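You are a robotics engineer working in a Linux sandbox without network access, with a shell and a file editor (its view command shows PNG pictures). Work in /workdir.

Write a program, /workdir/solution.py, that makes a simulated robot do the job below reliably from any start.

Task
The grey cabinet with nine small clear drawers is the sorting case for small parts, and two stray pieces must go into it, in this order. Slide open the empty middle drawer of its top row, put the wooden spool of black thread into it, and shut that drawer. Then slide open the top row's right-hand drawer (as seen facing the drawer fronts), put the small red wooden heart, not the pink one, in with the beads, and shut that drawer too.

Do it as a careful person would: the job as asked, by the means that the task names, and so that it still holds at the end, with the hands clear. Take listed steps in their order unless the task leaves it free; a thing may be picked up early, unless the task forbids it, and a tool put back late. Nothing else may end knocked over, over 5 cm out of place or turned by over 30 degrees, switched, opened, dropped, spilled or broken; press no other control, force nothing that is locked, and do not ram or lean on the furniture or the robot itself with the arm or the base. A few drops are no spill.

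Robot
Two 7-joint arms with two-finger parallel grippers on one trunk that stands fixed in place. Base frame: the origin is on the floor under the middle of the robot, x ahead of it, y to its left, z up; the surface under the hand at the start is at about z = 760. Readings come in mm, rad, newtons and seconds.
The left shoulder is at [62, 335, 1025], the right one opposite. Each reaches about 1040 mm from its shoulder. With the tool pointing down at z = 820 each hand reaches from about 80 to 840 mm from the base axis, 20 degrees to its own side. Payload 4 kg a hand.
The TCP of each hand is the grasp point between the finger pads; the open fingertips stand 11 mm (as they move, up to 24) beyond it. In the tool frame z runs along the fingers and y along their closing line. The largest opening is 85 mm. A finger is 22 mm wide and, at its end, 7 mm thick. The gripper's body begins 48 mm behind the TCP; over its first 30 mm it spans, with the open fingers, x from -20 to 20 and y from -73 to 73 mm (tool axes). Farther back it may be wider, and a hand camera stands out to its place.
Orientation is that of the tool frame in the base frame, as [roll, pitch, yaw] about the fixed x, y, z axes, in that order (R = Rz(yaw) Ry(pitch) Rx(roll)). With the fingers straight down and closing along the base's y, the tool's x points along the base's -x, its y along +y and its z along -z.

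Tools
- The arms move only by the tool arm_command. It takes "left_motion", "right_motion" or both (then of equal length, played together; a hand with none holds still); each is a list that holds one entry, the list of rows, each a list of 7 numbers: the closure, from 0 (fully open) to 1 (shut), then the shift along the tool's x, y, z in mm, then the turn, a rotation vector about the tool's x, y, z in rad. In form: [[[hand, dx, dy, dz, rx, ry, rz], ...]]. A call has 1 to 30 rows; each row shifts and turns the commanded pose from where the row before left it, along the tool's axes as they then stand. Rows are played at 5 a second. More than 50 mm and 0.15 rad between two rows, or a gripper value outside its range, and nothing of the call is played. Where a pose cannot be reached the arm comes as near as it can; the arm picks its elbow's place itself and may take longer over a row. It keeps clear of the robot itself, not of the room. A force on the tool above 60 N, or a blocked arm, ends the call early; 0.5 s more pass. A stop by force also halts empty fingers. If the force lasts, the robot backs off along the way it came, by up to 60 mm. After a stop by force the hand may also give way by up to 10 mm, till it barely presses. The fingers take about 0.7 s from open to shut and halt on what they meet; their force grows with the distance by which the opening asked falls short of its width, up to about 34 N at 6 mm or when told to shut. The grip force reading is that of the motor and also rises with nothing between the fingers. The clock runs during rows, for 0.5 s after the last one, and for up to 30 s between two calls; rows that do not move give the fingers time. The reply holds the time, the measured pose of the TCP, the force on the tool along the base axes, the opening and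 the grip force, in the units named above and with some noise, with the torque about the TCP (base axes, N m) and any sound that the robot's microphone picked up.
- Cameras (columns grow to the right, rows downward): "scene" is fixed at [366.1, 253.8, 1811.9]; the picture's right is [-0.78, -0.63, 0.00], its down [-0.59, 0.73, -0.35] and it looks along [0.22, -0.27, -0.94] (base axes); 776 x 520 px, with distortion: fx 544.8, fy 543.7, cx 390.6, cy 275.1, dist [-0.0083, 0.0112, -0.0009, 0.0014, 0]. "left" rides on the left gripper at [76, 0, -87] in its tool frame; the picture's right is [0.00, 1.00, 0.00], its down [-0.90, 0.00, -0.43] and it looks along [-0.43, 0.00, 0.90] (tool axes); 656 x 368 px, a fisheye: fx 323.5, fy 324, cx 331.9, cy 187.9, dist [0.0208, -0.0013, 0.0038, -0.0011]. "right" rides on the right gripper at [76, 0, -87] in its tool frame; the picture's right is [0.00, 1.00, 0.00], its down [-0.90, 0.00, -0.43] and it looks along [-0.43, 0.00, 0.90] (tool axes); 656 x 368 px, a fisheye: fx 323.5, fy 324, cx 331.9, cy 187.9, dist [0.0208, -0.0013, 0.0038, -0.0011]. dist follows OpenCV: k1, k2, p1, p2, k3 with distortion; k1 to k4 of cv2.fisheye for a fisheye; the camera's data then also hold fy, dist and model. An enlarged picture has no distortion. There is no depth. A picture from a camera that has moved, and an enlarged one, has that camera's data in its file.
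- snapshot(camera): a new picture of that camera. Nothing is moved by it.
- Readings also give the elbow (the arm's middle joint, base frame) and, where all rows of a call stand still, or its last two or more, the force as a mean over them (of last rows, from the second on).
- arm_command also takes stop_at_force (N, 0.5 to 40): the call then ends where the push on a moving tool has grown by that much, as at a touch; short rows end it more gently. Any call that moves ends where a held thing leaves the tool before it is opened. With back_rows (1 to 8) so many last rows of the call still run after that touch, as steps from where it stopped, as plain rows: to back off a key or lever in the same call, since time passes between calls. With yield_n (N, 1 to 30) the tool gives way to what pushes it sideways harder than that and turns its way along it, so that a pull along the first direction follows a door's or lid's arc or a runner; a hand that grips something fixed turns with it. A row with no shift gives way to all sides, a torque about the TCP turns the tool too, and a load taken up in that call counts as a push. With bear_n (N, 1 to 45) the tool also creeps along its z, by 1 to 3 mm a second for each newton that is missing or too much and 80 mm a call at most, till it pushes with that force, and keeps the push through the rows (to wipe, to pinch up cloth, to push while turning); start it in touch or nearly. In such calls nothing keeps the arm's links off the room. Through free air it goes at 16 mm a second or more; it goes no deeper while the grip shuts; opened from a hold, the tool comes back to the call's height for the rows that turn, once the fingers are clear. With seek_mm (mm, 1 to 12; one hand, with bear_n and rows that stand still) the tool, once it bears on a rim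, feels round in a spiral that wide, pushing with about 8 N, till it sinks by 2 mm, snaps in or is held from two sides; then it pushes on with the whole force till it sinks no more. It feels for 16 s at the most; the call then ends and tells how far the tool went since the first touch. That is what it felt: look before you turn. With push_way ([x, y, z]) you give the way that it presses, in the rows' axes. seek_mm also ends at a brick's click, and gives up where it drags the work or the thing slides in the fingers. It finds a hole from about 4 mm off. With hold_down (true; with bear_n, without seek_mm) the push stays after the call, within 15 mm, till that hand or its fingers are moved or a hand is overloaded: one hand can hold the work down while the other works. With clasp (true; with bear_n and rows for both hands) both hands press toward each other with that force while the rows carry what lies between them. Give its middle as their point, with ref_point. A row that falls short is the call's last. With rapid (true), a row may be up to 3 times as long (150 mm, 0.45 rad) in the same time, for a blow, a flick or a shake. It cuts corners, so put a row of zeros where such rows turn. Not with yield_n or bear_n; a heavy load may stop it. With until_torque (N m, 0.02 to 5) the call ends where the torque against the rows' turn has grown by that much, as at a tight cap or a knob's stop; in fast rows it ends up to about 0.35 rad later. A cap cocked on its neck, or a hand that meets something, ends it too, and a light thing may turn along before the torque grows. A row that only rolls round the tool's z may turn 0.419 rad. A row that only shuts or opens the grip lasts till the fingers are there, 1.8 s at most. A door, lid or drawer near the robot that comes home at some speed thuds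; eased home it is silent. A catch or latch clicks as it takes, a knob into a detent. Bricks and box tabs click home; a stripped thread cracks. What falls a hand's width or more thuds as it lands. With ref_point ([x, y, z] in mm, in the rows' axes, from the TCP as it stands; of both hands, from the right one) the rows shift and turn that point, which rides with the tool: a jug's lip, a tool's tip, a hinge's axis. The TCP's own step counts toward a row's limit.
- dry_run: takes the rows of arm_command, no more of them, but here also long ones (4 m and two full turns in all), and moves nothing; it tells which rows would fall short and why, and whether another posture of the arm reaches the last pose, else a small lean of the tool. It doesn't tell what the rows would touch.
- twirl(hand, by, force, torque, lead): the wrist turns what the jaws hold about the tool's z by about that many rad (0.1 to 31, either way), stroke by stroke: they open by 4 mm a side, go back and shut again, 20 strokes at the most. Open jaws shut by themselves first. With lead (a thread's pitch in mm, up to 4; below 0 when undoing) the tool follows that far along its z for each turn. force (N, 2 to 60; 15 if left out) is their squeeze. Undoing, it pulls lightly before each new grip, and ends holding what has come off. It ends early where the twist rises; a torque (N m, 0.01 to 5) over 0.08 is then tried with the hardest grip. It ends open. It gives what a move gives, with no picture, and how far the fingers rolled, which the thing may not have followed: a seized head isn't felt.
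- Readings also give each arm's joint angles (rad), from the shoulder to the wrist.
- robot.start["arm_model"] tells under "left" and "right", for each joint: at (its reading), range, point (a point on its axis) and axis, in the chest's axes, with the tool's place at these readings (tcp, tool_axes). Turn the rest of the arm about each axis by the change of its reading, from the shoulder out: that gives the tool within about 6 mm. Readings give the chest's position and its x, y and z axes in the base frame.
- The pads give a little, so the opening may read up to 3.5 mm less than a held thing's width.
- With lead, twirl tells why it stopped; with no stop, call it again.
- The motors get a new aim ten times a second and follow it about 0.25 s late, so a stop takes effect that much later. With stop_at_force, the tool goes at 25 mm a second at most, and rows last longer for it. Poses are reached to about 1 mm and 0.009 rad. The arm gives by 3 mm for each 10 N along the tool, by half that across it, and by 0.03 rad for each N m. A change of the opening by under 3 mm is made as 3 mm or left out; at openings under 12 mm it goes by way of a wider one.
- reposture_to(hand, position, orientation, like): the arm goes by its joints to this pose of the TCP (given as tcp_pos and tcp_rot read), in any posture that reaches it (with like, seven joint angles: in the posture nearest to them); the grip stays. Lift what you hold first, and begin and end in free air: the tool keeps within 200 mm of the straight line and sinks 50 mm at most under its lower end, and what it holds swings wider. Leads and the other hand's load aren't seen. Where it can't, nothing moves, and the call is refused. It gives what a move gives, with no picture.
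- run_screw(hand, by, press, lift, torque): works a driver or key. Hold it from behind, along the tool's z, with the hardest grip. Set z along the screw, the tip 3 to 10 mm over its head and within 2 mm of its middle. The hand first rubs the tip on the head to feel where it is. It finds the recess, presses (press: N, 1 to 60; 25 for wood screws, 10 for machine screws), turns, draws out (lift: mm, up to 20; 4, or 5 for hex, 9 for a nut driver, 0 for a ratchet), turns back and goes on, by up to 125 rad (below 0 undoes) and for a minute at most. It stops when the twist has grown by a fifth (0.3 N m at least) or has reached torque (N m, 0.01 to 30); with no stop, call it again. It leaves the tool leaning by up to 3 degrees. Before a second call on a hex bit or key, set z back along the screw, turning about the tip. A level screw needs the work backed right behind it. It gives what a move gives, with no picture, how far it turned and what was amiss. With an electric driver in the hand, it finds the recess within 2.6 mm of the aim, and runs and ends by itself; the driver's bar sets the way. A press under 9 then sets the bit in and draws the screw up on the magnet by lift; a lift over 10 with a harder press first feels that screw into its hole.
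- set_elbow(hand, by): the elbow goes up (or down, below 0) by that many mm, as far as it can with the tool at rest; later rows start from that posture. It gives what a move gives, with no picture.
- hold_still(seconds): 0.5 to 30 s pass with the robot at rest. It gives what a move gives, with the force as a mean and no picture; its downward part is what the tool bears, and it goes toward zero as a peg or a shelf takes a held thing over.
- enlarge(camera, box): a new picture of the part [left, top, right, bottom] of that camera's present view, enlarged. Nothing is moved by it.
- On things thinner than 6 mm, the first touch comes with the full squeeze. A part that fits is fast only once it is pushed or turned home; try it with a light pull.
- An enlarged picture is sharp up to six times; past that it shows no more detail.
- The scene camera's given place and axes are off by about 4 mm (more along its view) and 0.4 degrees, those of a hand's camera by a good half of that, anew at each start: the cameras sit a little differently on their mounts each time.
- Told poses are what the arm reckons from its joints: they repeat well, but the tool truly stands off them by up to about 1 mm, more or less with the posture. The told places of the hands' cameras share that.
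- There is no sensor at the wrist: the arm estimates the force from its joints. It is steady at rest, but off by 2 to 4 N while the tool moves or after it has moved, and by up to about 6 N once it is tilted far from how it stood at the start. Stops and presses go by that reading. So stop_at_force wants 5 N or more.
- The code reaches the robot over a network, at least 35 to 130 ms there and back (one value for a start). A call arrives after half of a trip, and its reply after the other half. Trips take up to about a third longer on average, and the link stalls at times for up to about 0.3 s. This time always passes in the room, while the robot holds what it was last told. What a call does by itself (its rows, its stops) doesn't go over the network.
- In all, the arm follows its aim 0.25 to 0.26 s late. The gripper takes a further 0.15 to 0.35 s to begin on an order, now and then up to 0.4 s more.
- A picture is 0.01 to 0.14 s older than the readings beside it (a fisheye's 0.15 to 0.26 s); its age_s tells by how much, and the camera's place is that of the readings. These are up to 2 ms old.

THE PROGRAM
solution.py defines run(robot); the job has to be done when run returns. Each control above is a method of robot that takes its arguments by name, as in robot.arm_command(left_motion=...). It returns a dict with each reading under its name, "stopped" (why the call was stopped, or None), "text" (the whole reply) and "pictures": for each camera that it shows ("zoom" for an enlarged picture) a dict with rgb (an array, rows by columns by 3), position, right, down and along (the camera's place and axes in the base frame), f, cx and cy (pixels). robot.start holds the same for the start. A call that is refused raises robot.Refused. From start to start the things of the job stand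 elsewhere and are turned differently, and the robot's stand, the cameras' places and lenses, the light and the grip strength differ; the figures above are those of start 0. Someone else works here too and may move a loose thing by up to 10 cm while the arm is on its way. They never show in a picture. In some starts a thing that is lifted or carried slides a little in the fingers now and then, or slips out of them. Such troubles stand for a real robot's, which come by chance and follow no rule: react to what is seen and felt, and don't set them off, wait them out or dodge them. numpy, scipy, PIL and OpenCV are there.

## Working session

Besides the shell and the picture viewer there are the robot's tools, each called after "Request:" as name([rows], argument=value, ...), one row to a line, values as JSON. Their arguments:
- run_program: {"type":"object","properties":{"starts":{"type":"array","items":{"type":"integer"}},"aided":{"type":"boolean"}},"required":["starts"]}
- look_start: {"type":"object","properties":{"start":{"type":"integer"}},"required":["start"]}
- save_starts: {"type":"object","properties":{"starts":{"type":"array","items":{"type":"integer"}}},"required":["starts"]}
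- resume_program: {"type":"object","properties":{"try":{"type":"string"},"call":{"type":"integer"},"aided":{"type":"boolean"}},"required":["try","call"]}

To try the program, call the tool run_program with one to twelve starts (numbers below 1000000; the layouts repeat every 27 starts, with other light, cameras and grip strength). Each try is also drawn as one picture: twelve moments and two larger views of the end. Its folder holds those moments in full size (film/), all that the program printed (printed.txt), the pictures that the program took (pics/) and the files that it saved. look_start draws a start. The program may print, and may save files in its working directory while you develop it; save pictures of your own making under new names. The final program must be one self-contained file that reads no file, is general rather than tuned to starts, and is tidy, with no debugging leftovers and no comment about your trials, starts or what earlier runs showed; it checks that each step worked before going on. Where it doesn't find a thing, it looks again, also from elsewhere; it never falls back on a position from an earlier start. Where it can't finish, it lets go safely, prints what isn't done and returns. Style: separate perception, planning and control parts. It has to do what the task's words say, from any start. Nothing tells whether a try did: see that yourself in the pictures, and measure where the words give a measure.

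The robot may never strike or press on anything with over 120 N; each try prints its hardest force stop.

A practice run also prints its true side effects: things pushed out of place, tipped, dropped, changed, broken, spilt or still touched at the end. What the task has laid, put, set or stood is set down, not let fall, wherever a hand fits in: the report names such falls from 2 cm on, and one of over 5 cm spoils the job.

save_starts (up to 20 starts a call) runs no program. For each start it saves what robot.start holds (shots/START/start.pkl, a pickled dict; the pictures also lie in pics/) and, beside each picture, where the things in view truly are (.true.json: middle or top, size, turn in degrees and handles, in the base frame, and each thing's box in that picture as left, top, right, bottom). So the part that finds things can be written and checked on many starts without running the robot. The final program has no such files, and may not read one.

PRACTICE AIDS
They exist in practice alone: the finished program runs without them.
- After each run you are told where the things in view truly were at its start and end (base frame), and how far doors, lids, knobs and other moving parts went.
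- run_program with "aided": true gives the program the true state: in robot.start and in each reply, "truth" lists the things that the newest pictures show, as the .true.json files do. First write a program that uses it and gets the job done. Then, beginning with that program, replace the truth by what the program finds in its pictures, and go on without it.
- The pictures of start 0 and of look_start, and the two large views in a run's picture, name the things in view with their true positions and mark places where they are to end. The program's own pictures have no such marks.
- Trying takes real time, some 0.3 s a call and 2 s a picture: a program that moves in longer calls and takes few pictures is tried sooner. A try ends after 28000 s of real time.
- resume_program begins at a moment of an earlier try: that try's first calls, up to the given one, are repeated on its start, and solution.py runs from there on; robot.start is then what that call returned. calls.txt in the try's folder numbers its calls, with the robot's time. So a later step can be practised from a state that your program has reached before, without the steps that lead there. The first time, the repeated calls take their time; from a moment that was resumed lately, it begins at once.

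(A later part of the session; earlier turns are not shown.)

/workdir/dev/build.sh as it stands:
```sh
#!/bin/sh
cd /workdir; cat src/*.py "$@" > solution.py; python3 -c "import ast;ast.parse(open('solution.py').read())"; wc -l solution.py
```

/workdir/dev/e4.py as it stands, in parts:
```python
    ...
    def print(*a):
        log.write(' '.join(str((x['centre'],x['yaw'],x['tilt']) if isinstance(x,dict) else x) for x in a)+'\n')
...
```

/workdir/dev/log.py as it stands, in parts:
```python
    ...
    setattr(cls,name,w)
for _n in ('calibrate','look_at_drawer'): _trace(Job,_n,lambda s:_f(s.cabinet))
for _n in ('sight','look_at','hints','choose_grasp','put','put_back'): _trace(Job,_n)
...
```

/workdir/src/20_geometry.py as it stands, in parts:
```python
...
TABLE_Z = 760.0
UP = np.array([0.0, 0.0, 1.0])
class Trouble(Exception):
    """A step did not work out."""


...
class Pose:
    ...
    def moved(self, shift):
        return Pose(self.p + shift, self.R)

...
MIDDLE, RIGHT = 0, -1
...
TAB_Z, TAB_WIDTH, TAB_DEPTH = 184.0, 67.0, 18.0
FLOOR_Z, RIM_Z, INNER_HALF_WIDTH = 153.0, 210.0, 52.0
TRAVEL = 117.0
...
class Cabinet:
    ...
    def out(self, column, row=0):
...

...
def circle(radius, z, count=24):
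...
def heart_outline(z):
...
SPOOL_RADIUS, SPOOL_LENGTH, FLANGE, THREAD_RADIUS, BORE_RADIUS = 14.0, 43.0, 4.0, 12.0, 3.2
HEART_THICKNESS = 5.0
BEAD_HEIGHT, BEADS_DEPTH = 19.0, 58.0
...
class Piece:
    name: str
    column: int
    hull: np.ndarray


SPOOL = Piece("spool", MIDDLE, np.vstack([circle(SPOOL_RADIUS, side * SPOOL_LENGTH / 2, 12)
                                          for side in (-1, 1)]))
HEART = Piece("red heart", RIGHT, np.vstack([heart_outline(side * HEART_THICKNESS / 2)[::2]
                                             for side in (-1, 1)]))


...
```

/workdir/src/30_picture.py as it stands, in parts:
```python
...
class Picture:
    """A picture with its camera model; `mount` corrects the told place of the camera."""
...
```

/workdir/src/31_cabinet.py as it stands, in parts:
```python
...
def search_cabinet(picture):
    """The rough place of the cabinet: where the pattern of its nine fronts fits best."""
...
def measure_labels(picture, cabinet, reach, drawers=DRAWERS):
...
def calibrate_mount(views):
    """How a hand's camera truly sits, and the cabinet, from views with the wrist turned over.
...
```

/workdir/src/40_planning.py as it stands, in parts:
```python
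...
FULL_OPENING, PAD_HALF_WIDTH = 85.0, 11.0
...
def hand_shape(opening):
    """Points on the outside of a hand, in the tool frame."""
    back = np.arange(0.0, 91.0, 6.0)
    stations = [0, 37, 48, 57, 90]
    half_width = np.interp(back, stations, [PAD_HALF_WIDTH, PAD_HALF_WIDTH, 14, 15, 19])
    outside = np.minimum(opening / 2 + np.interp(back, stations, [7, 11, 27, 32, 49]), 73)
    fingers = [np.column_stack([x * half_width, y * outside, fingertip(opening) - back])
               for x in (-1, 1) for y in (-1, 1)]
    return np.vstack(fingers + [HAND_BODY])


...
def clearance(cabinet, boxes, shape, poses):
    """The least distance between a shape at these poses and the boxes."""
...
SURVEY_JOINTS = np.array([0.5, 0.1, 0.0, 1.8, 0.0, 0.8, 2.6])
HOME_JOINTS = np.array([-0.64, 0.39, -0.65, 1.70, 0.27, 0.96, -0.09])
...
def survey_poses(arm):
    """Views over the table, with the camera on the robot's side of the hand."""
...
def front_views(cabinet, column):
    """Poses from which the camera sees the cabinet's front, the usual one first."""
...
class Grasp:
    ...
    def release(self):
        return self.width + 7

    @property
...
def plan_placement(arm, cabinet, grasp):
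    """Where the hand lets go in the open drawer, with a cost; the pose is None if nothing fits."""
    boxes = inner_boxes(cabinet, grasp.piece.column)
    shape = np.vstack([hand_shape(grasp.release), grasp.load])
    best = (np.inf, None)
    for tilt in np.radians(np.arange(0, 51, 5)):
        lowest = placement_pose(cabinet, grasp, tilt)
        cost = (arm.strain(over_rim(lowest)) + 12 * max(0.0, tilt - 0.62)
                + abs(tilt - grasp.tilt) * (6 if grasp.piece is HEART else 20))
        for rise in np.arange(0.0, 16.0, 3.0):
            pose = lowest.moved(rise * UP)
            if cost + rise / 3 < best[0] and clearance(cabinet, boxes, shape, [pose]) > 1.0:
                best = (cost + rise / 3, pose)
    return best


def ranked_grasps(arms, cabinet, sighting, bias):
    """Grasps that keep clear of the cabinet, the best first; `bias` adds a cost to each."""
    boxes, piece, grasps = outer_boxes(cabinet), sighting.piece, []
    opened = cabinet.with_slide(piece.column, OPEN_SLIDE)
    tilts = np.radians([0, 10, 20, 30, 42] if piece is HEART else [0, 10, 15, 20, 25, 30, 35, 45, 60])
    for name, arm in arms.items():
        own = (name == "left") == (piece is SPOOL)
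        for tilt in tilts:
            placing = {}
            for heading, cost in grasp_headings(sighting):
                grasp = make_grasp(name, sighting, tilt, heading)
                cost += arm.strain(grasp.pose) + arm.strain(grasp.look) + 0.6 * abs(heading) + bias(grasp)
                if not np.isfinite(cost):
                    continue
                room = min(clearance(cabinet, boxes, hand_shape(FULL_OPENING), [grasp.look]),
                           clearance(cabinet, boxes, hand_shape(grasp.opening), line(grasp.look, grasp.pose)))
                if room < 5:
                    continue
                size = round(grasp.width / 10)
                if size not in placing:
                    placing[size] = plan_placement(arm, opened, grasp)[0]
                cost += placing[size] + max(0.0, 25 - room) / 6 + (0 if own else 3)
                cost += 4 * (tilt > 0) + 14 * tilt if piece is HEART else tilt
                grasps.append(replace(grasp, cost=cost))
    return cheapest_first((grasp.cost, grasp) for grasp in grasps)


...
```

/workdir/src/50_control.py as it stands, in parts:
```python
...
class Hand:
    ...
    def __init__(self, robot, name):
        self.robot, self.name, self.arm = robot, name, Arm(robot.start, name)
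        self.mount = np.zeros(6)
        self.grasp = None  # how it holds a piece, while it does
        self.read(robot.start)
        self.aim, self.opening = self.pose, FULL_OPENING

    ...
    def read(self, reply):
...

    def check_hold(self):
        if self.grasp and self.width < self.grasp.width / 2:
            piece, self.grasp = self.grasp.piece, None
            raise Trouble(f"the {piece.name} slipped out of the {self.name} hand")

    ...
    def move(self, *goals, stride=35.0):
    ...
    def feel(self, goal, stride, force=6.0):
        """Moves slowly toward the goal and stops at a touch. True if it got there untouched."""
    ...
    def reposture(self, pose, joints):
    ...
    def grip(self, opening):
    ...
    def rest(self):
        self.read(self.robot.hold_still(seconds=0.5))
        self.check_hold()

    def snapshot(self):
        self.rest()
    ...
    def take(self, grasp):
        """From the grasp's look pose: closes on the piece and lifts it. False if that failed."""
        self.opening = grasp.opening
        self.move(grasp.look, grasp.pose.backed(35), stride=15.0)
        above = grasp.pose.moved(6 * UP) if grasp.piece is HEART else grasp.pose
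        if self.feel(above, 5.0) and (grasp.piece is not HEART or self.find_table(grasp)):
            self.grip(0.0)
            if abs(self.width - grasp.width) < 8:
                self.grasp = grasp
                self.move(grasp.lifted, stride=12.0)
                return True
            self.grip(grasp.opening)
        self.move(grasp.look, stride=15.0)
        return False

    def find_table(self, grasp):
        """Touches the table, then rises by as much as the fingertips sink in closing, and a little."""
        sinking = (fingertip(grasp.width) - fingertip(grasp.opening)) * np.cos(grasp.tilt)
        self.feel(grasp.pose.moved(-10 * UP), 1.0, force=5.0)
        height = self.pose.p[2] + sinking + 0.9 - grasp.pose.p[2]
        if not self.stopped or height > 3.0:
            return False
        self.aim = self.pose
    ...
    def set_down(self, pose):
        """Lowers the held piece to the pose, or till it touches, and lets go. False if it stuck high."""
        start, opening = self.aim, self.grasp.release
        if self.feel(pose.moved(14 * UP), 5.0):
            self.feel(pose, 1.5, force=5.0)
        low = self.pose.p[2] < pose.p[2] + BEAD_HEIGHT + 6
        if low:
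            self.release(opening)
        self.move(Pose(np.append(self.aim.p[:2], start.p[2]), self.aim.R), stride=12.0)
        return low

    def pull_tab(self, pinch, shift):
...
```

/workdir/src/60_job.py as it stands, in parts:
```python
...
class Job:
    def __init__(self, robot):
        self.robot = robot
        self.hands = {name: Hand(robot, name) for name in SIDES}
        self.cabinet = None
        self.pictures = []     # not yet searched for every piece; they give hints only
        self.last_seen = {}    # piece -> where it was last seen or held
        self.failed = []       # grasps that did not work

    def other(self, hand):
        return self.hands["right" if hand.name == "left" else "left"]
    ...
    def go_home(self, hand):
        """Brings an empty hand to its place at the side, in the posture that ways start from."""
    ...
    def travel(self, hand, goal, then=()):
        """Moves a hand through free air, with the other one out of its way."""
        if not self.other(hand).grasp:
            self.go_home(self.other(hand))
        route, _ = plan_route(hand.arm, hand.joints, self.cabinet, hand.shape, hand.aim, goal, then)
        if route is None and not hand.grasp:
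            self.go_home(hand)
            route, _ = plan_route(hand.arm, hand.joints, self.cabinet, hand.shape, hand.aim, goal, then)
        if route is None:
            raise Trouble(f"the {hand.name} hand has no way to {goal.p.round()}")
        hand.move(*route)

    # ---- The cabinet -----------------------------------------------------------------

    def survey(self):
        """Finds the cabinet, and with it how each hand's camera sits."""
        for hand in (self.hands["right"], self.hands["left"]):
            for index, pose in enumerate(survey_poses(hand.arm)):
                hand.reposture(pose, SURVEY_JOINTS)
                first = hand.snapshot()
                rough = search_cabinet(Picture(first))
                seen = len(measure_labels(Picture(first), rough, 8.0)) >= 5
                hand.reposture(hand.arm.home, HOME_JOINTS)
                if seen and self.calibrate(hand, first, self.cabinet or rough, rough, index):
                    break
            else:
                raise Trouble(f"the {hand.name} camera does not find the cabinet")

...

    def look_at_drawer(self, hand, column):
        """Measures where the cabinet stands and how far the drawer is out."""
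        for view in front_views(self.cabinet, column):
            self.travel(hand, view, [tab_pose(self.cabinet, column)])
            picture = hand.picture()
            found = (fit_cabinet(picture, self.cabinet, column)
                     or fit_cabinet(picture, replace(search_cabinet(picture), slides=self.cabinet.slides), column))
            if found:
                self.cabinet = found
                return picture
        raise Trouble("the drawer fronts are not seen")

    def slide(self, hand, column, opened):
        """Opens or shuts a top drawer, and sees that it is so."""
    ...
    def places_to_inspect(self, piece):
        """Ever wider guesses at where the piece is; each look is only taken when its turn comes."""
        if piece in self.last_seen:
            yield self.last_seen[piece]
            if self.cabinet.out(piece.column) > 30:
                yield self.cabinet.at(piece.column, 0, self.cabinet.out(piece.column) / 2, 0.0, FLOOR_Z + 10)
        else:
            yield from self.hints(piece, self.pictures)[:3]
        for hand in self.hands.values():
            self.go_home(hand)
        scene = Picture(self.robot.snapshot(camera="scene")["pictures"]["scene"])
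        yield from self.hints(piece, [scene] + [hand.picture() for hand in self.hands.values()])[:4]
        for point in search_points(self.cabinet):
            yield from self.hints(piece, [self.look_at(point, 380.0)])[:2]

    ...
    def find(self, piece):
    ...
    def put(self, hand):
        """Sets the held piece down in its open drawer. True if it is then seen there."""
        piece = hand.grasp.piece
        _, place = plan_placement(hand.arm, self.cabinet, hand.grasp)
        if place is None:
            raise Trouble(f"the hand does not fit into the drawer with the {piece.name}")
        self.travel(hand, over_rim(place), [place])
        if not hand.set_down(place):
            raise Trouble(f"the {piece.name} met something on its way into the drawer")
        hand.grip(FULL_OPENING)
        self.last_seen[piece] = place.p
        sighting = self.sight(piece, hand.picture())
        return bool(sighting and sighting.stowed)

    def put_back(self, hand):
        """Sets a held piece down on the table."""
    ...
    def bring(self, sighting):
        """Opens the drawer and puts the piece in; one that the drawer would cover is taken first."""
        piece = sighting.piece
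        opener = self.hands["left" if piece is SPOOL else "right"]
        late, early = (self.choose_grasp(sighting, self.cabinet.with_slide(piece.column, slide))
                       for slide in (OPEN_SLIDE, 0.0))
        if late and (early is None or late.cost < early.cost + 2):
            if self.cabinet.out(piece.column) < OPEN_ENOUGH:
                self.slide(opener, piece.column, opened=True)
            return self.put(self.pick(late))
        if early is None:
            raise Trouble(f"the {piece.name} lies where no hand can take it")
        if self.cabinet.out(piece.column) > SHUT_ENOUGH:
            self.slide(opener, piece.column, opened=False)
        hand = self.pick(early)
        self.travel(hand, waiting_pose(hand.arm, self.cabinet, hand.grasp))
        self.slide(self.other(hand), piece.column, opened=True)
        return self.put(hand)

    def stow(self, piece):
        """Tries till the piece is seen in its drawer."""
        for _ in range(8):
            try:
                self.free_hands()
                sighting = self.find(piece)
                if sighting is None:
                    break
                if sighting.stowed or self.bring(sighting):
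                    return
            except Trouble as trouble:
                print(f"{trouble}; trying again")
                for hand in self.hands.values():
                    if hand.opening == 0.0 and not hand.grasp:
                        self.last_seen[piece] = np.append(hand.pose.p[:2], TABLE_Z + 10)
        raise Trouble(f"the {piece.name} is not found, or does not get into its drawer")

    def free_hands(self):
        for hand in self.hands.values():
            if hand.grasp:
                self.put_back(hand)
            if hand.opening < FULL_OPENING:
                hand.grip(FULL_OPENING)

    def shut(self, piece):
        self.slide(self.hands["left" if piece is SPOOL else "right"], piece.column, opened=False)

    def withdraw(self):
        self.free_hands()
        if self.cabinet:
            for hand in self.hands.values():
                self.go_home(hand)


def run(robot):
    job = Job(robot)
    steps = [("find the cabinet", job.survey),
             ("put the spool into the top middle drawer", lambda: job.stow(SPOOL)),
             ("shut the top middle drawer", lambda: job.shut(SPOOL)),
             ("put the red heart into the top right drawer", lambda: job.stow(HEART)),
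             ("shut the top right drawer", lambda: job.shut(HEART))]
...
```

```bash
cd /workdir && python3 - <<'E'
def sub(p,*pairs):
    s=open(p).read()
    for a,b in pairs:
        assert a in s,(p,a)
        s=s.replace(a,b)
    open(p,'w').write(s)
sub('src/20_geometry.py',("153.0, 210.0, 52.0","153.0, 210.0, 51.0"),
 ('''    """A step did not work out."""
''','''    """A step did not work out, but may when tried again."""


class Hopeless(Exception):
    """The job cannot be finished."""
'''))
sub('src/40_planning.py',("""    back = np.arange(0.0, 91.0, 6.0)
    stations = [0, 37, 48, 57, 90]
    half_width = np.interp(back, stations, [PAD_HALF_WIDTH, PAD_HALF_WIDTH, 14, 15, 19])
    outside = np.minimum(opening / 2 + np.interp(back, stations, [7, 11, 27, 32, 49]), 73)
""","""    back = np.concatenate([np.arange(0.0, 36.0, 9.0), np.arange(36.0, 66.0, 2.0), np.arange(66.0, 91.0, 8.0)])
    stations = [0, 37, 43, 47, 53, 90]
    half_width = np.interp(back, stations, [PAD_HALF_WIDTH, PAD_HALF_WIDTH, 15, 15, 15, 19])
    outside = np.minimum(opening / 2 + np.interp(back, stations, [7, 11, 26, 29.5, 32.5, 51]), 73)
"""),
("        return self.width + 7\n","        return self.width + (4.5 if self.piece is HEART else 7.0)\n"),
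("np.arange(0.0, 16.0, 3.0)","np.arange(0.0, 20.0, 1.5)"),
("""            if cost + rise / 3 < best[0] and clearance(cabinet, boxes, shape, [pose]) > 1.0:
                best = (cost + rise / 3, pose)
""","""            if cost + rise / 4 < best[0] and clearance(cabinet, boxes, shape, [pose]) > 1.0:
                best = (cost + rise / 4, pose)
"""))
sub('src/50_control.py',
("""        self.read(self.robot.hold_still(seconds=0.5))
        self.check_hold()
""","""        self.read(self.robot.hold_still(seconds=0.5))
        self.correct_aim()
        self.check_hold()
"""),
("""    def check_hold(self):""","""    def correct_aim(self):
        \"\"\"In free air: takes out the error that long ways leave between the aim and the true place.\"\"\"
        if np.linalg.norm(self.pose.p - self.aim.p) > 1.0:
            self.aim = Pose(self.pose.p, self.aim.R)

    def check_hold(self):"""),
("""        self.grasp = None  # how it holds a piece, while it does
""","""        self.grasp = None    # how it holds a piece, while it does
        self.lost_at = None  # where a piece has just slipped out of it
"""),
("""            piece, self.grasp = self.grasp.piece, None
""","""            piece, self.grasp, self.lost_at = self.grasp.piece, None, self.pose.p
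"""),
("""        if self.feel(above, 5.0) and (grasp.piece is not HEART or self.find_table(grasp)):
            self.grip(0.0)
            if abs(self.width - grasp.width) < 8:
                self.grasp = grasp
                self.move(grasp.lifted, stride=12.0)
                return True
            self.grip(grasp.opening)
        self.move(grasp.look, stride=15.0)
        return False
""","""        if self.feel(above, 5.0) and (grasp.piece is not HEART or self.find_table(grasp)):
            self.grip(0.0)
            if abs(self.width - grasp.width) < 7:
                self.grasp = replace(grasp, width=self.width)
            else:
                self.grip(grasp.opening)
        self.draw_back(grasp.lifted)
        return self.grasp is not None

    def draw_back(self, pose):
        \"\"\"Leaves a tight place, and does so even if the piece is lost on the way.\"\"\"
        try:
            self.move(pose, stride=12.0)
        except Trouble:
            self.move(pose, stride=12.0)
            raise
"""),
("""        if self.feel(pose.moved(14 * UP), 5.0):
            self.feel(pose, 1.5, force=5.0)
        low = self.pose.p[2] < pose.p[2] + BEAD_HEIGHT + 6
        if low:
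            self.release(opening)
        self.move(Pose(np.append(self.aim.p[:2], start.p[2]), self.aim.R), stride=12.0)
        return low
""","""        try:
            if self.feel(pose.moved(16 * UP), 5.0):
                self.feel(pose, 1.5, force=5.0)
            if self.pose.p[2] < pose.p[2] + BEAD_HEIGHT + 6:
                self.release(opening)
        finally:
            self.draw_back(Pose(np.append(self.aim.p[:2], start.p[2]), self.aim.R))
        return self.grasp is None
"""))
s=open('src/60_job.py').read()
i=s.index('    def survey(self):'); j=s.index('    def look_at_drawer')
s=s[:i]+'''    def overview(self, hand, pose):
        """A picture with the wrist turned over, and the cabinet in it; None if it isn't there."""
        hand.reposture(pose, SURVEY_JOINTS)
        data = hand.snapshot()
        hand.reposture(hand.arm.home, HOME_JOINTS)
        rough = search_cabinet(Picture(data))
        return (data, rough) if len(measure_labels(Picture(data), rough, 8.0)) >= 5 else None

    def calibrate(self, hand, overview):
        """Adds a view from the front, and finds from both how the hand's camera sits."""
        self.cabinet = self.cabinet or overview[1]
        for view in front_views(self.cabinet, MIDDLE):
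            self.travel(hand, view)
            data = hand.snapshot()
            result = calibrate_mount([overview, (data, search_cabinet(Picture(data)))])
            if result:
                hand.mount, self.cabinet = result
                self.pictures += [Picture(overview[0], hand.mount), Picture(data, hand.mount)]
                break
        self.go_home(hand)
        return result is not None

    def survey(self):
        """Finds the cabinet, and with it how each hand's camera sits."""
        waiting = list(self.hands.values())
        for poses in zip(*(survey_poses(hand.arm) for hand in self.hands.values())):
            views = [(hand, self.overview(hand, pose))
                     for hand, pose in zip(self.hands.values(), poses) if hand in waiting]
            waiting = [hand for hand, view in views if not (view and self.calibrate(hand, view))]
            if not waiting:
                return
        raise Trouble("the cabinet is not seen by both hands")

'''+s[j:]
i=s.index('    def stow(self, piece):')
s=s[:i]+'''    def stow(self, piece):
        """Finds the piece and, unless it is in its drawer already, brings it there."""
        sighting = self.find(piece)
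        if sighting is None:
            if piece not in self.released:
                raise Hopeless(f"the {piece.name} is nowhere to be seen")
            print(f"The {piece.name} was set down in its drawer, but is not seen there.")
        elif not sighting.stowed:
            self.released.discard(piece)
            if not self.bring(sighting):
                raise Trouble(f"the {piece.name} is not seen in its drawer")

    def shut(self, piece):
        self.slide(self.hands[piece.hand], piece.column, opened=False)

    # ---- Keeping at it ---------------------------------------------------------------

    def free_hands(self):
        for hand in self.hands.values():
            if hand.grasp:
                self.put_back(hand)
            if hand.opening < FULL_OPENING:
                hand.grip(FULL_OPENING)

    def persist(self, step, tries=8):
        for _ in range(tries):
            try:
                self.free_hands()
                return step()
            except Trouble as trouble:
                print(f"Trouble: {trouble}.")
        raise Hopeless("a step went wrong time and again")

    def withdraw(self):
        if self.cabinet:
            for hand in self.hands.values():
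                self.go_home(hand)


def run(robot):
    job = Job(robot)
    steps = [("find the cabinet", job.survey),
             ("put the spool into the top middle drawer", lambda: job.stow(SPOOL)),
             ("shut the top middle drawer", lambda: job.shut(SPOOL)),
             ("put the red heart into the top right drawer", lambda: job.stow(HEART)),
             ("shut the top right drawer", lambda: job.shut(HEART))]
    try:
        while steps:
            job.persist(steps[0][1])
            steps.pop(0)
        print("Done: both pieces are in their drawers, and the drawers are shut.")
    except (Hopeless, robot.Refused) as reason:
        print(f"Stopped: {reason}. Not done: {'; '.join(name for name, _ in steps)}.")
    try:
        job.persist(job.withdraw, tries=3)
    except (Hopeless, robot.Refused) as reason:
        print(f"The hands are not withdrawn: {reason}.")
'''
open('src/60_job.py','w').write(s)
sub('src/60_job.py',
("""        self.failed = []       # grasps that did not work
""","""        self.failed = []       # grasps that did not work
        self.released = set()  # pieces that were set down inside their drawer
"""),
("""        hand.move(*route)

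    # ---- The cabinet""","""        hand.move(*route)
        hand.correct_aim()

    # ---- The cabinet"""),
("""        hand.grip(FULL_OPENING)
        self.last_seen[piece] = place.p
""","""        self.released.add(piece)
        self.last_seen[piece] = place.p
        hand.grip(FULL_OPENING)
"""),
("""        piece = hand.grasp.piece
        _, place""","""        hand.rest()
        piece = hand.grasp.piece
        _, place"""),
("""        opener = self.hands["left" if piece is SPOOL else "right"]
""","""        opener = self.hands[piece.hand]
"""),
("""        if piece in self.last_seen:
            yield self.last_seen[piece]
""","""        for hand in self.hands.values():
            if hand.lost_at is not None:
                self.last_seen[piece], hand.lost_at = np.append(hand.lost_at[:2], TABLE_Z + 10), None
        if piece in self.last_seen:
            yield self.last_seen[piece]
"""))
sub('src/20_geometry.py',("""    column: int
    hull""","""    column: int
    hand: str  # the one on its drawer's side
    hull"""),
("""SPOOL = Piece("spool", MIDDLE, np.vstack([circle(SPOOL_RADIUS, side * SPOOL_LENGTH / 2, 12)
                                          for side in (-1, 1)]))
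HEART = Piece("red heart", RIGHT, np.vstack([heart_outline(side * HEART_THICKNESS / 2)[::2]
                                             for side in (-1, 1)]))
""","""SPOOL = Piece("spool", MIDDLE, "left",
              np.vstack([circle(SPOOL_RADIUS, side * SPOOL_LENGTH / 2) for side in (-1, 1)]))
HEART = Piece("red heart", RIGHT, "right",
              np.vstack([heart_outline(side * HEART_THICKNESS / 2)[::2] for side in (-1, 1)]))
"""))
sub('src/40_planning.py',("""        own = (name == "left") == (piece is SPOOL)
""",""),("(0 if own else 3)","(0 if name == piece.hand else 3)"))
E
sed -i "s/for _n in ('calibrate','look_at_drawer')/for _n in ('overview','calibrate','look_at_drawer')/" dev/log.py
(python3 dev/t14.py 0 7 > /tmp/a.txt 2>&1 & python3 dev/t14.py 12 18 > /tmp/b.txt 2>&1; wait; cat /tmp/a.txt /tmp/b.txt); dev/build.sh dev/log.py
```

```text
0 730 70.0 spool -297,225 open #0 l t15 h75 w28 pl t15 z953 c0.0 0.4s | red h -91,-228 open #0 r t30 h73 w32 pl t20 z948 c2.5 0.1s []
1 730 20.0 spool -124,205 open #0 l t20 h0 w28 pl t20 z953 c0.0 0.3s | red h -331,-155 open #0 r t0 h18 w32 pl t10 z944 c3.0 0.1s []
2 780 20.0 spool -332,-72 open #0 l t30 h0 w28 pl t30 z953 c0.0 0.4s | red h -229,-215 open #0 r t0 h-4 w32 pl t20 z949 c4.2 0.1s []
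3 780 -30.0 spool -330,205 open #0 l t30 h45 w28 pl t30 z953 c0.4 0.4s | red h -126,-254 open #0 r t0 h-97 w29 pl t20 z945 c2.8 0.1s []
4 780 20.0 spool -232,293 open #0 l t30 h-45 w28 pl t30 z953 c0.0 0.2s | red h -194,-147 open #1 r t20 h56 w32 pl t20 z949 c2.6 0.3s []
5 780 20.0 spool -283,276 open #0 l t30 h-60 w28 pl t30 z953 c0.0 0.3s | red h -284,-265 open #0 r t0 h-3 w32 pl t20 z949 c4.4 0.1s []
6 730 -30.0 spool -143,116 open #0 l t30 h0 w28 pl t30 z953 c0.0 0.4s | red h -171,-308 open #0 r t0 h-70 w32 pl t10 z944 c2.4 0.1s [('r', -1, 113, 2)]
12 830 -30.0 spool -154,279 open #0 l t35 h0 w28 pl t35 z955 c1.4 0.3s | red h -192,-312 open #0 r t0 h-24 w32 pl t25 z951 c5.1 0.1s []
13 730 20.0 spool -330,335 open #0 l t25 h-90 w28 pl t25 z954 c0.0 0.2s | red h -144,-288 open #0 r t0 h28 w32 pl t15 z947 c3.1 0.1s []
14 780 70.0 spool -193,-72 open #0 l t30 h-15 w28 pl t30 z953 c0.0 0.5s | red h -246,-184 open #0 r t0 h46 w32 pl t25 z950 c5.1 0.1s []
15 780 20.0 spool -127,-70 open #0 l t60 h15 w28 pl t40 z957 c9.0 0.3s | red h -88,-288 open #0 r t0 h31 w32 pl t20 z949 c4.6 0.1s []
16 780 20.0 spool -156,251 open #0 l t30 h0 w28 pl t30 z953 c0.0 0.2s | red h -104,-230 open #0 r t20 h54 w32 pl t20 z949 c2.7 0.1s []
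17 780 20.0 spool -248,203 open #0 l t30 h30 w28 pl t30 z953 c0.0 0.5s | red h -136,-178 shut #0 r t0 h-32 w32 pl t20 z949 c4.2 0.4s []
1397 solution.py
```

```bash
cd /workdir; ls; ls src dev runs; wc -l src/*.py; cat src/10_head.py src/20_geometry.py src/30_picture.py
```

```text
dev
pics
runs
shots
solution.py
src
start0
view
dev:
base.py
build.sh
cam.py
data.py
e1.py
e2.py
e3.py
e4.py
e5.py
e6.py
lib.py
log.py
mont.py
summ.py
t1.py
t10.py
t11.py
t12.py
t13.py
t14.py
t2.py
t3.py
t4.py
t5.py
t6.py
t7.py
t8.py
t9.py

runs:
003_start0
004_start0
005_start31
006_start31
007_start0
008_start1
008_start10
008_start11
008_start12
008_start15
008_start26
009_start4
010_start13
010_start2
010_start21
010_start4
011_start21
012_start21

src:
10_head.py
20_geometry.py
30_picture.py
31_cabinet.py
32_pieces.py
40_planning.py
50_control.py
60_job.py
   13 src/10_head.py
  169 src/20_geometry.py
   60 src/30_picture.py
  147 src/31_cabinet.py
  158 src/32_pieces.py
  343 src/40_planning.py
  162 src/50_control.py
  299 src/60_job.py
 1351 total
"""Put the thread spool and the red heart into their drawers of the sorting cabinet.

Parts: geometry and models, perception, planning, control, and the job itself.
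Lengths are in mm, angles in rad, forces in N, all in the base frame unless said otherwise.
"""
from dataclasses import dataclass, field, replace
from itertools import islice

import cv2
import numpy as np
from scipy.optimize import least_squares, minimize
from scipy.spatial.transform import Rotation


# ======================================================================================
# Geometry and models
# ======================================================================================

TABLE_Z = 760.0
UP = np.array([0.0, 0.0, 1.0])


class Trouble(Exception):
    """A step did not work out, but may when tried again."""


class Hopeless(Exception):
    """The job cannot be finished."""


def turn(vector):
    return Rotation.from_rotvec(vector).as_matrix()


def turn_z(angle):
    c, s = np.cos(angle), np.sin(angle)
    return np.array([[c, -s, 0.0], [s, c, 0.0], [0.0, 0.0, 1.0]])


def wrap(angle):
    return (angle + np.pi) % (2 * np.pi) - np.pi


def grid(*axes):
    """All combinations of the values on the axes, one to a row."""
    return np.stack(np.meshgrid(*axes, indexing="ij"), -1).reshape(-1, len(axes)).astype(float)


@dataclass(frozen=True)
class Pose:
    p: np.ndarray
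    R: np.ndarray

    def to_base(self, points):
        return np.asarray(points, float) @ self.R.T + self.p

    def to_local(self, points):
        return (np.asarray(points, float) - self.p) @ self.R

    def moved(self, shift):
        return Pose(self.p + shift, self.R)

    def backed(self, distance):
        return self.moved(-distance * self.R[:, 2])

    def gap(self, other):
        """The shift (base axes) and the rotation vector (own axes) that lead to the other."""
        return other.p - self.p, Rotation.from_matrix(self.R.T @ other.R).as_rotvec()

    def near(self, other, distance, angle):
        shift, rotation = self.gap(other)
        return np.linalg.norm(shift) < distance and np.linalg.norm(rotation) < angle

    def toward(self, other, share):
        shift, rotation = self.gap(other)
        return Pose(self.p + share * shift, self.R @ turn(share * rotation))


def tool_axes(tilt, heading):
    """Fingers `tilt` off straight down toward `heading`, closing level, camera ahead or on top."""
    c, s = np.cos(tilt), np.sin(tilt)
    return turn_z(heading) @ np.array([[c, 0.0, s], [0.0, -1.0, 0.0], [s, 0.0, -c]])


# The cabinet's frame: origin on the table under the middle of the drawer fronts,
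# x into the cabinet, y to the left as seen from the front, z up.
MIDDLE, RIGHT = 0, -1
DRAWERS = [(column, row) for row in range(3) for column in (1, 0, -1)]
COLUMN_PITCH, ROW_PITCH = 116.0, 69.0
CABINET_DEPTH, CABINET_HALF_WIDTH, CABINET_HEIGHT = 148.0, 179.0, 220.0
LABEL_Z, LABEL_WIDTH, LABEL_HEIGHT = 194.7, 51.0, 14.0
TAB_Z, TAB_WIDTH, TAB_DEPTH = 184.0, 67.0, 18.0
FLOOR_Z, RIM_Z, INNER_HALF_WIDTH = 153.0, 210.0, 51.0
TRAVEL = 117.0


@dataclass(frozen=True)
class Cabinet:
    x: float
    y: float
    yaw: float
    slides: dict = field(default_factory=dict)  # column of the top row -> how far it is out

    @property
    def pose(self):
        return Pose(np.array([self.x, self.y, TABLE_Z]), turn_z(self.yaw))

    def out(self, column, row=0):
        return self.slides.get(column, 0.0) if row == 0 else 0.0

    def with_slide(self, column, slide):
        return replace(self, slides={**self.slides, column: slide})

    def at(self, column, row, x, y, z):
        """A point of a drawer; x counts from its front, z as if it were in the top row."""
        return self.pose.to_base([x - self.out(column, row), y + column * COLUMN_PITCH,
                                  z - row * ROW_PITCH])

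    def label(self, column, row=0):
        return self.at(column, row, 0.0, 0.0, LABEL_Z)

    def covers(self, point, margin=0.0):
        x, y, _ = self.pose.to_local(point)
        return -margin < x < CABINET_DEPTH + margin and abs(y) < CABINET_HALF_WIDTH + margin

    def in_drawer(self, column, point):
        """Whether a point lies inside the part of a top drawer that is pulled out."""
        x, y, z = self.pose.to_local(point) - [0, column * COLUMN_PITCH, 0]
        return -self.out(column) < x < 12 and abs(y) < INNER_HALF_WIDTH and FLOOR_Z < z < RIM_Z


def circle(radius, z, count=24):
    angle = np.linspace(0, 2 * np.pi, count, endpoint=False)
    return np.column_stack([radius * np.cos(angle), radius * np.sin(angle), np.full(count, z)])


def heart_outline(z):
    t = np.linspace(0, 2 * np.pi, 48, endpoint=False)
    y = 13 * np.cos(t) - 5 * np.cos(2 * t) - 2 * np.cos(3 * t) - np.cos(4 * t) + 2.5
    return np.column_stack([16 * np.sin(t) * np.abs(np.sin(t)) ** 1.7, y, np.full(len(t), z)])


# A piece's frame has its origin in the middle. The spool's axis is z; the heart lies in
# the x-y plane with its tip toward -y.
SPOOL_RADIUS, SPOOL_LENGTH, FLANGE, THREAD_RADIUS, BORE_RADIUS = 14.0, 43.0, 4.0, 12.0, 3.2
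HEART_THICKNESS = 5.0
BEAD_HEIGHT, BEADS_DEPTH = 19.0, 58.0


@dataclass(frozen=True, eq=False)
class Piece:
    name: str
    column: int
    hand: str  # the one on its drawer's side
    hull: np.ndarray


SPOOL = Piece("spool", MIDDLE, "left",
              np.vstack([circle(SPOOL_RADIUS, side * SPOOL_LENGTH / 2) for side in (-1, 1)]))
HEART = Piece("red heart", RIGHT, "right",
              np.vstack([heart_outline(side * HEART_THICKNESS / 2)[::2] for side in (-1, 1)]))


@dataclass(frozen=True)
class Sighting:
    piece: Piece
    pose: Pose
    level: float  # height of what it rests on
    match: float  # 0 to 1, how well its model fits the picture

    @property
    def lying(self):
        return abs(self.pose.R[2, 2]) < 0.5

    @property
    def stowed(self):
        return self.level > TABLE_Z

    @property
    def sure(self):
        return self.match > (0.78 if self.piece is HEART and not self.stowed else 0.62)


# ======================================================================================
# Perception
# ======================================================================================

class Picture:
    """A picture with its camera model; `mount` corrects the told place of the camera."""

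    def __init__(self, data, mount=np.zeros(6)):
        self.data = data
        self.rgb = data["rgb"]
        u, _, vt = np.linalg.svd(np.array([data["right"], data["down"], data["along"]], float))
        told = (u @ vt).T
        self.pose = Pose(np.array(data["position"], float) + told @ mount[:3],
                         told @ turn(mount[3:]))
        self.focal = np.array([data["f"], data.get("fy", data["f"])], float)
        self.centre = np.array([data["cx"], data["cy"]], float)
        self.dist = np.array(data.get("dist", np.zeros(5)), float)
        self.fisheye = data.get("model") == "fisheye"

    def project(self, points):
        """Pixels of points; what lies behind the camera lands far outside the picture."""
        local, k = self.pose.to_local(points), self.dist
        if self.fisheye:
            radius = np.maximum(np.hypot(local[..., 0], local[..., 1]), 1e-9)
            angle = np.minimum(np.arctan2(radius, local[..., 2]), 1.5)
            a2 = angle * angle
            bent = angle * (1 + a2 * (k[0] + a2 * (k[1] + a2 * (k[2] + a2 * k[3]))))
            flat = local[..., :2] * (bent / radius)[..., None]
        else:
            ideal = np.clip(local[..., :2] / np.maximum(local[..., 2:], 1e-6), -1.2, 1.2)
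            x, y = ideal[..., 0], ideal[..., 1]
            r2 = x * x + y * y
            gain = 1 + r2 * (k[0] + r2 * (k[1] + r2 * k[4]))
            flat = np.stack([x * gain + 2 * k[2] * x * y + k[3] * (r2 + 2 * x * x),
                             y * gain + k[2] * (r2 + 2 * y * y) + 2 * k[3] * x * y], -1)
        return flat * self.focal + self.centre

    def on_level(self, pixel, z):
        """Where the ray through a pixel meets the level z; None if it doesn't."""
        flat = ((np.asarray(pixel, float) - self.centre) / self.focal).reshape(1, 1, 2)
        undistort = cv2.fisheye.undistortPoints if self.fisheye else cv2.undistortPoints
        ray = self.pose.R @ np.append(undistort(flat, np.eye(3), self.dist).ravel(), 1.0)
        if ray[2] > -0.2 or z > self.pose.p[2] - 20:
            return None
        return self.pose.p + ray * (z - self.pose.p[2]) / ray[2]

    def shows(self, points, margin=0.0):
        pixels = self.project(points)
        size = np.array(self.rgb.shape[1::-1])
        return np.all((pixels >= margin) & (pixels <= size - 1 - margin), -1)

    def sample(self, image, points):
        """Values of an image of this picture's size at a two-dimensional array of points."""
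        pixels = self.project(points).astype(np.float32)
        return cv2.remap(image, pixels, None, cv2.INTER_LINEAR, borderValue=0)

    def whiteness(self, blur):
        return cv2.GaussianBlur(self.rgb.min(2).astype(np.float32), (0, 0), blur)
```

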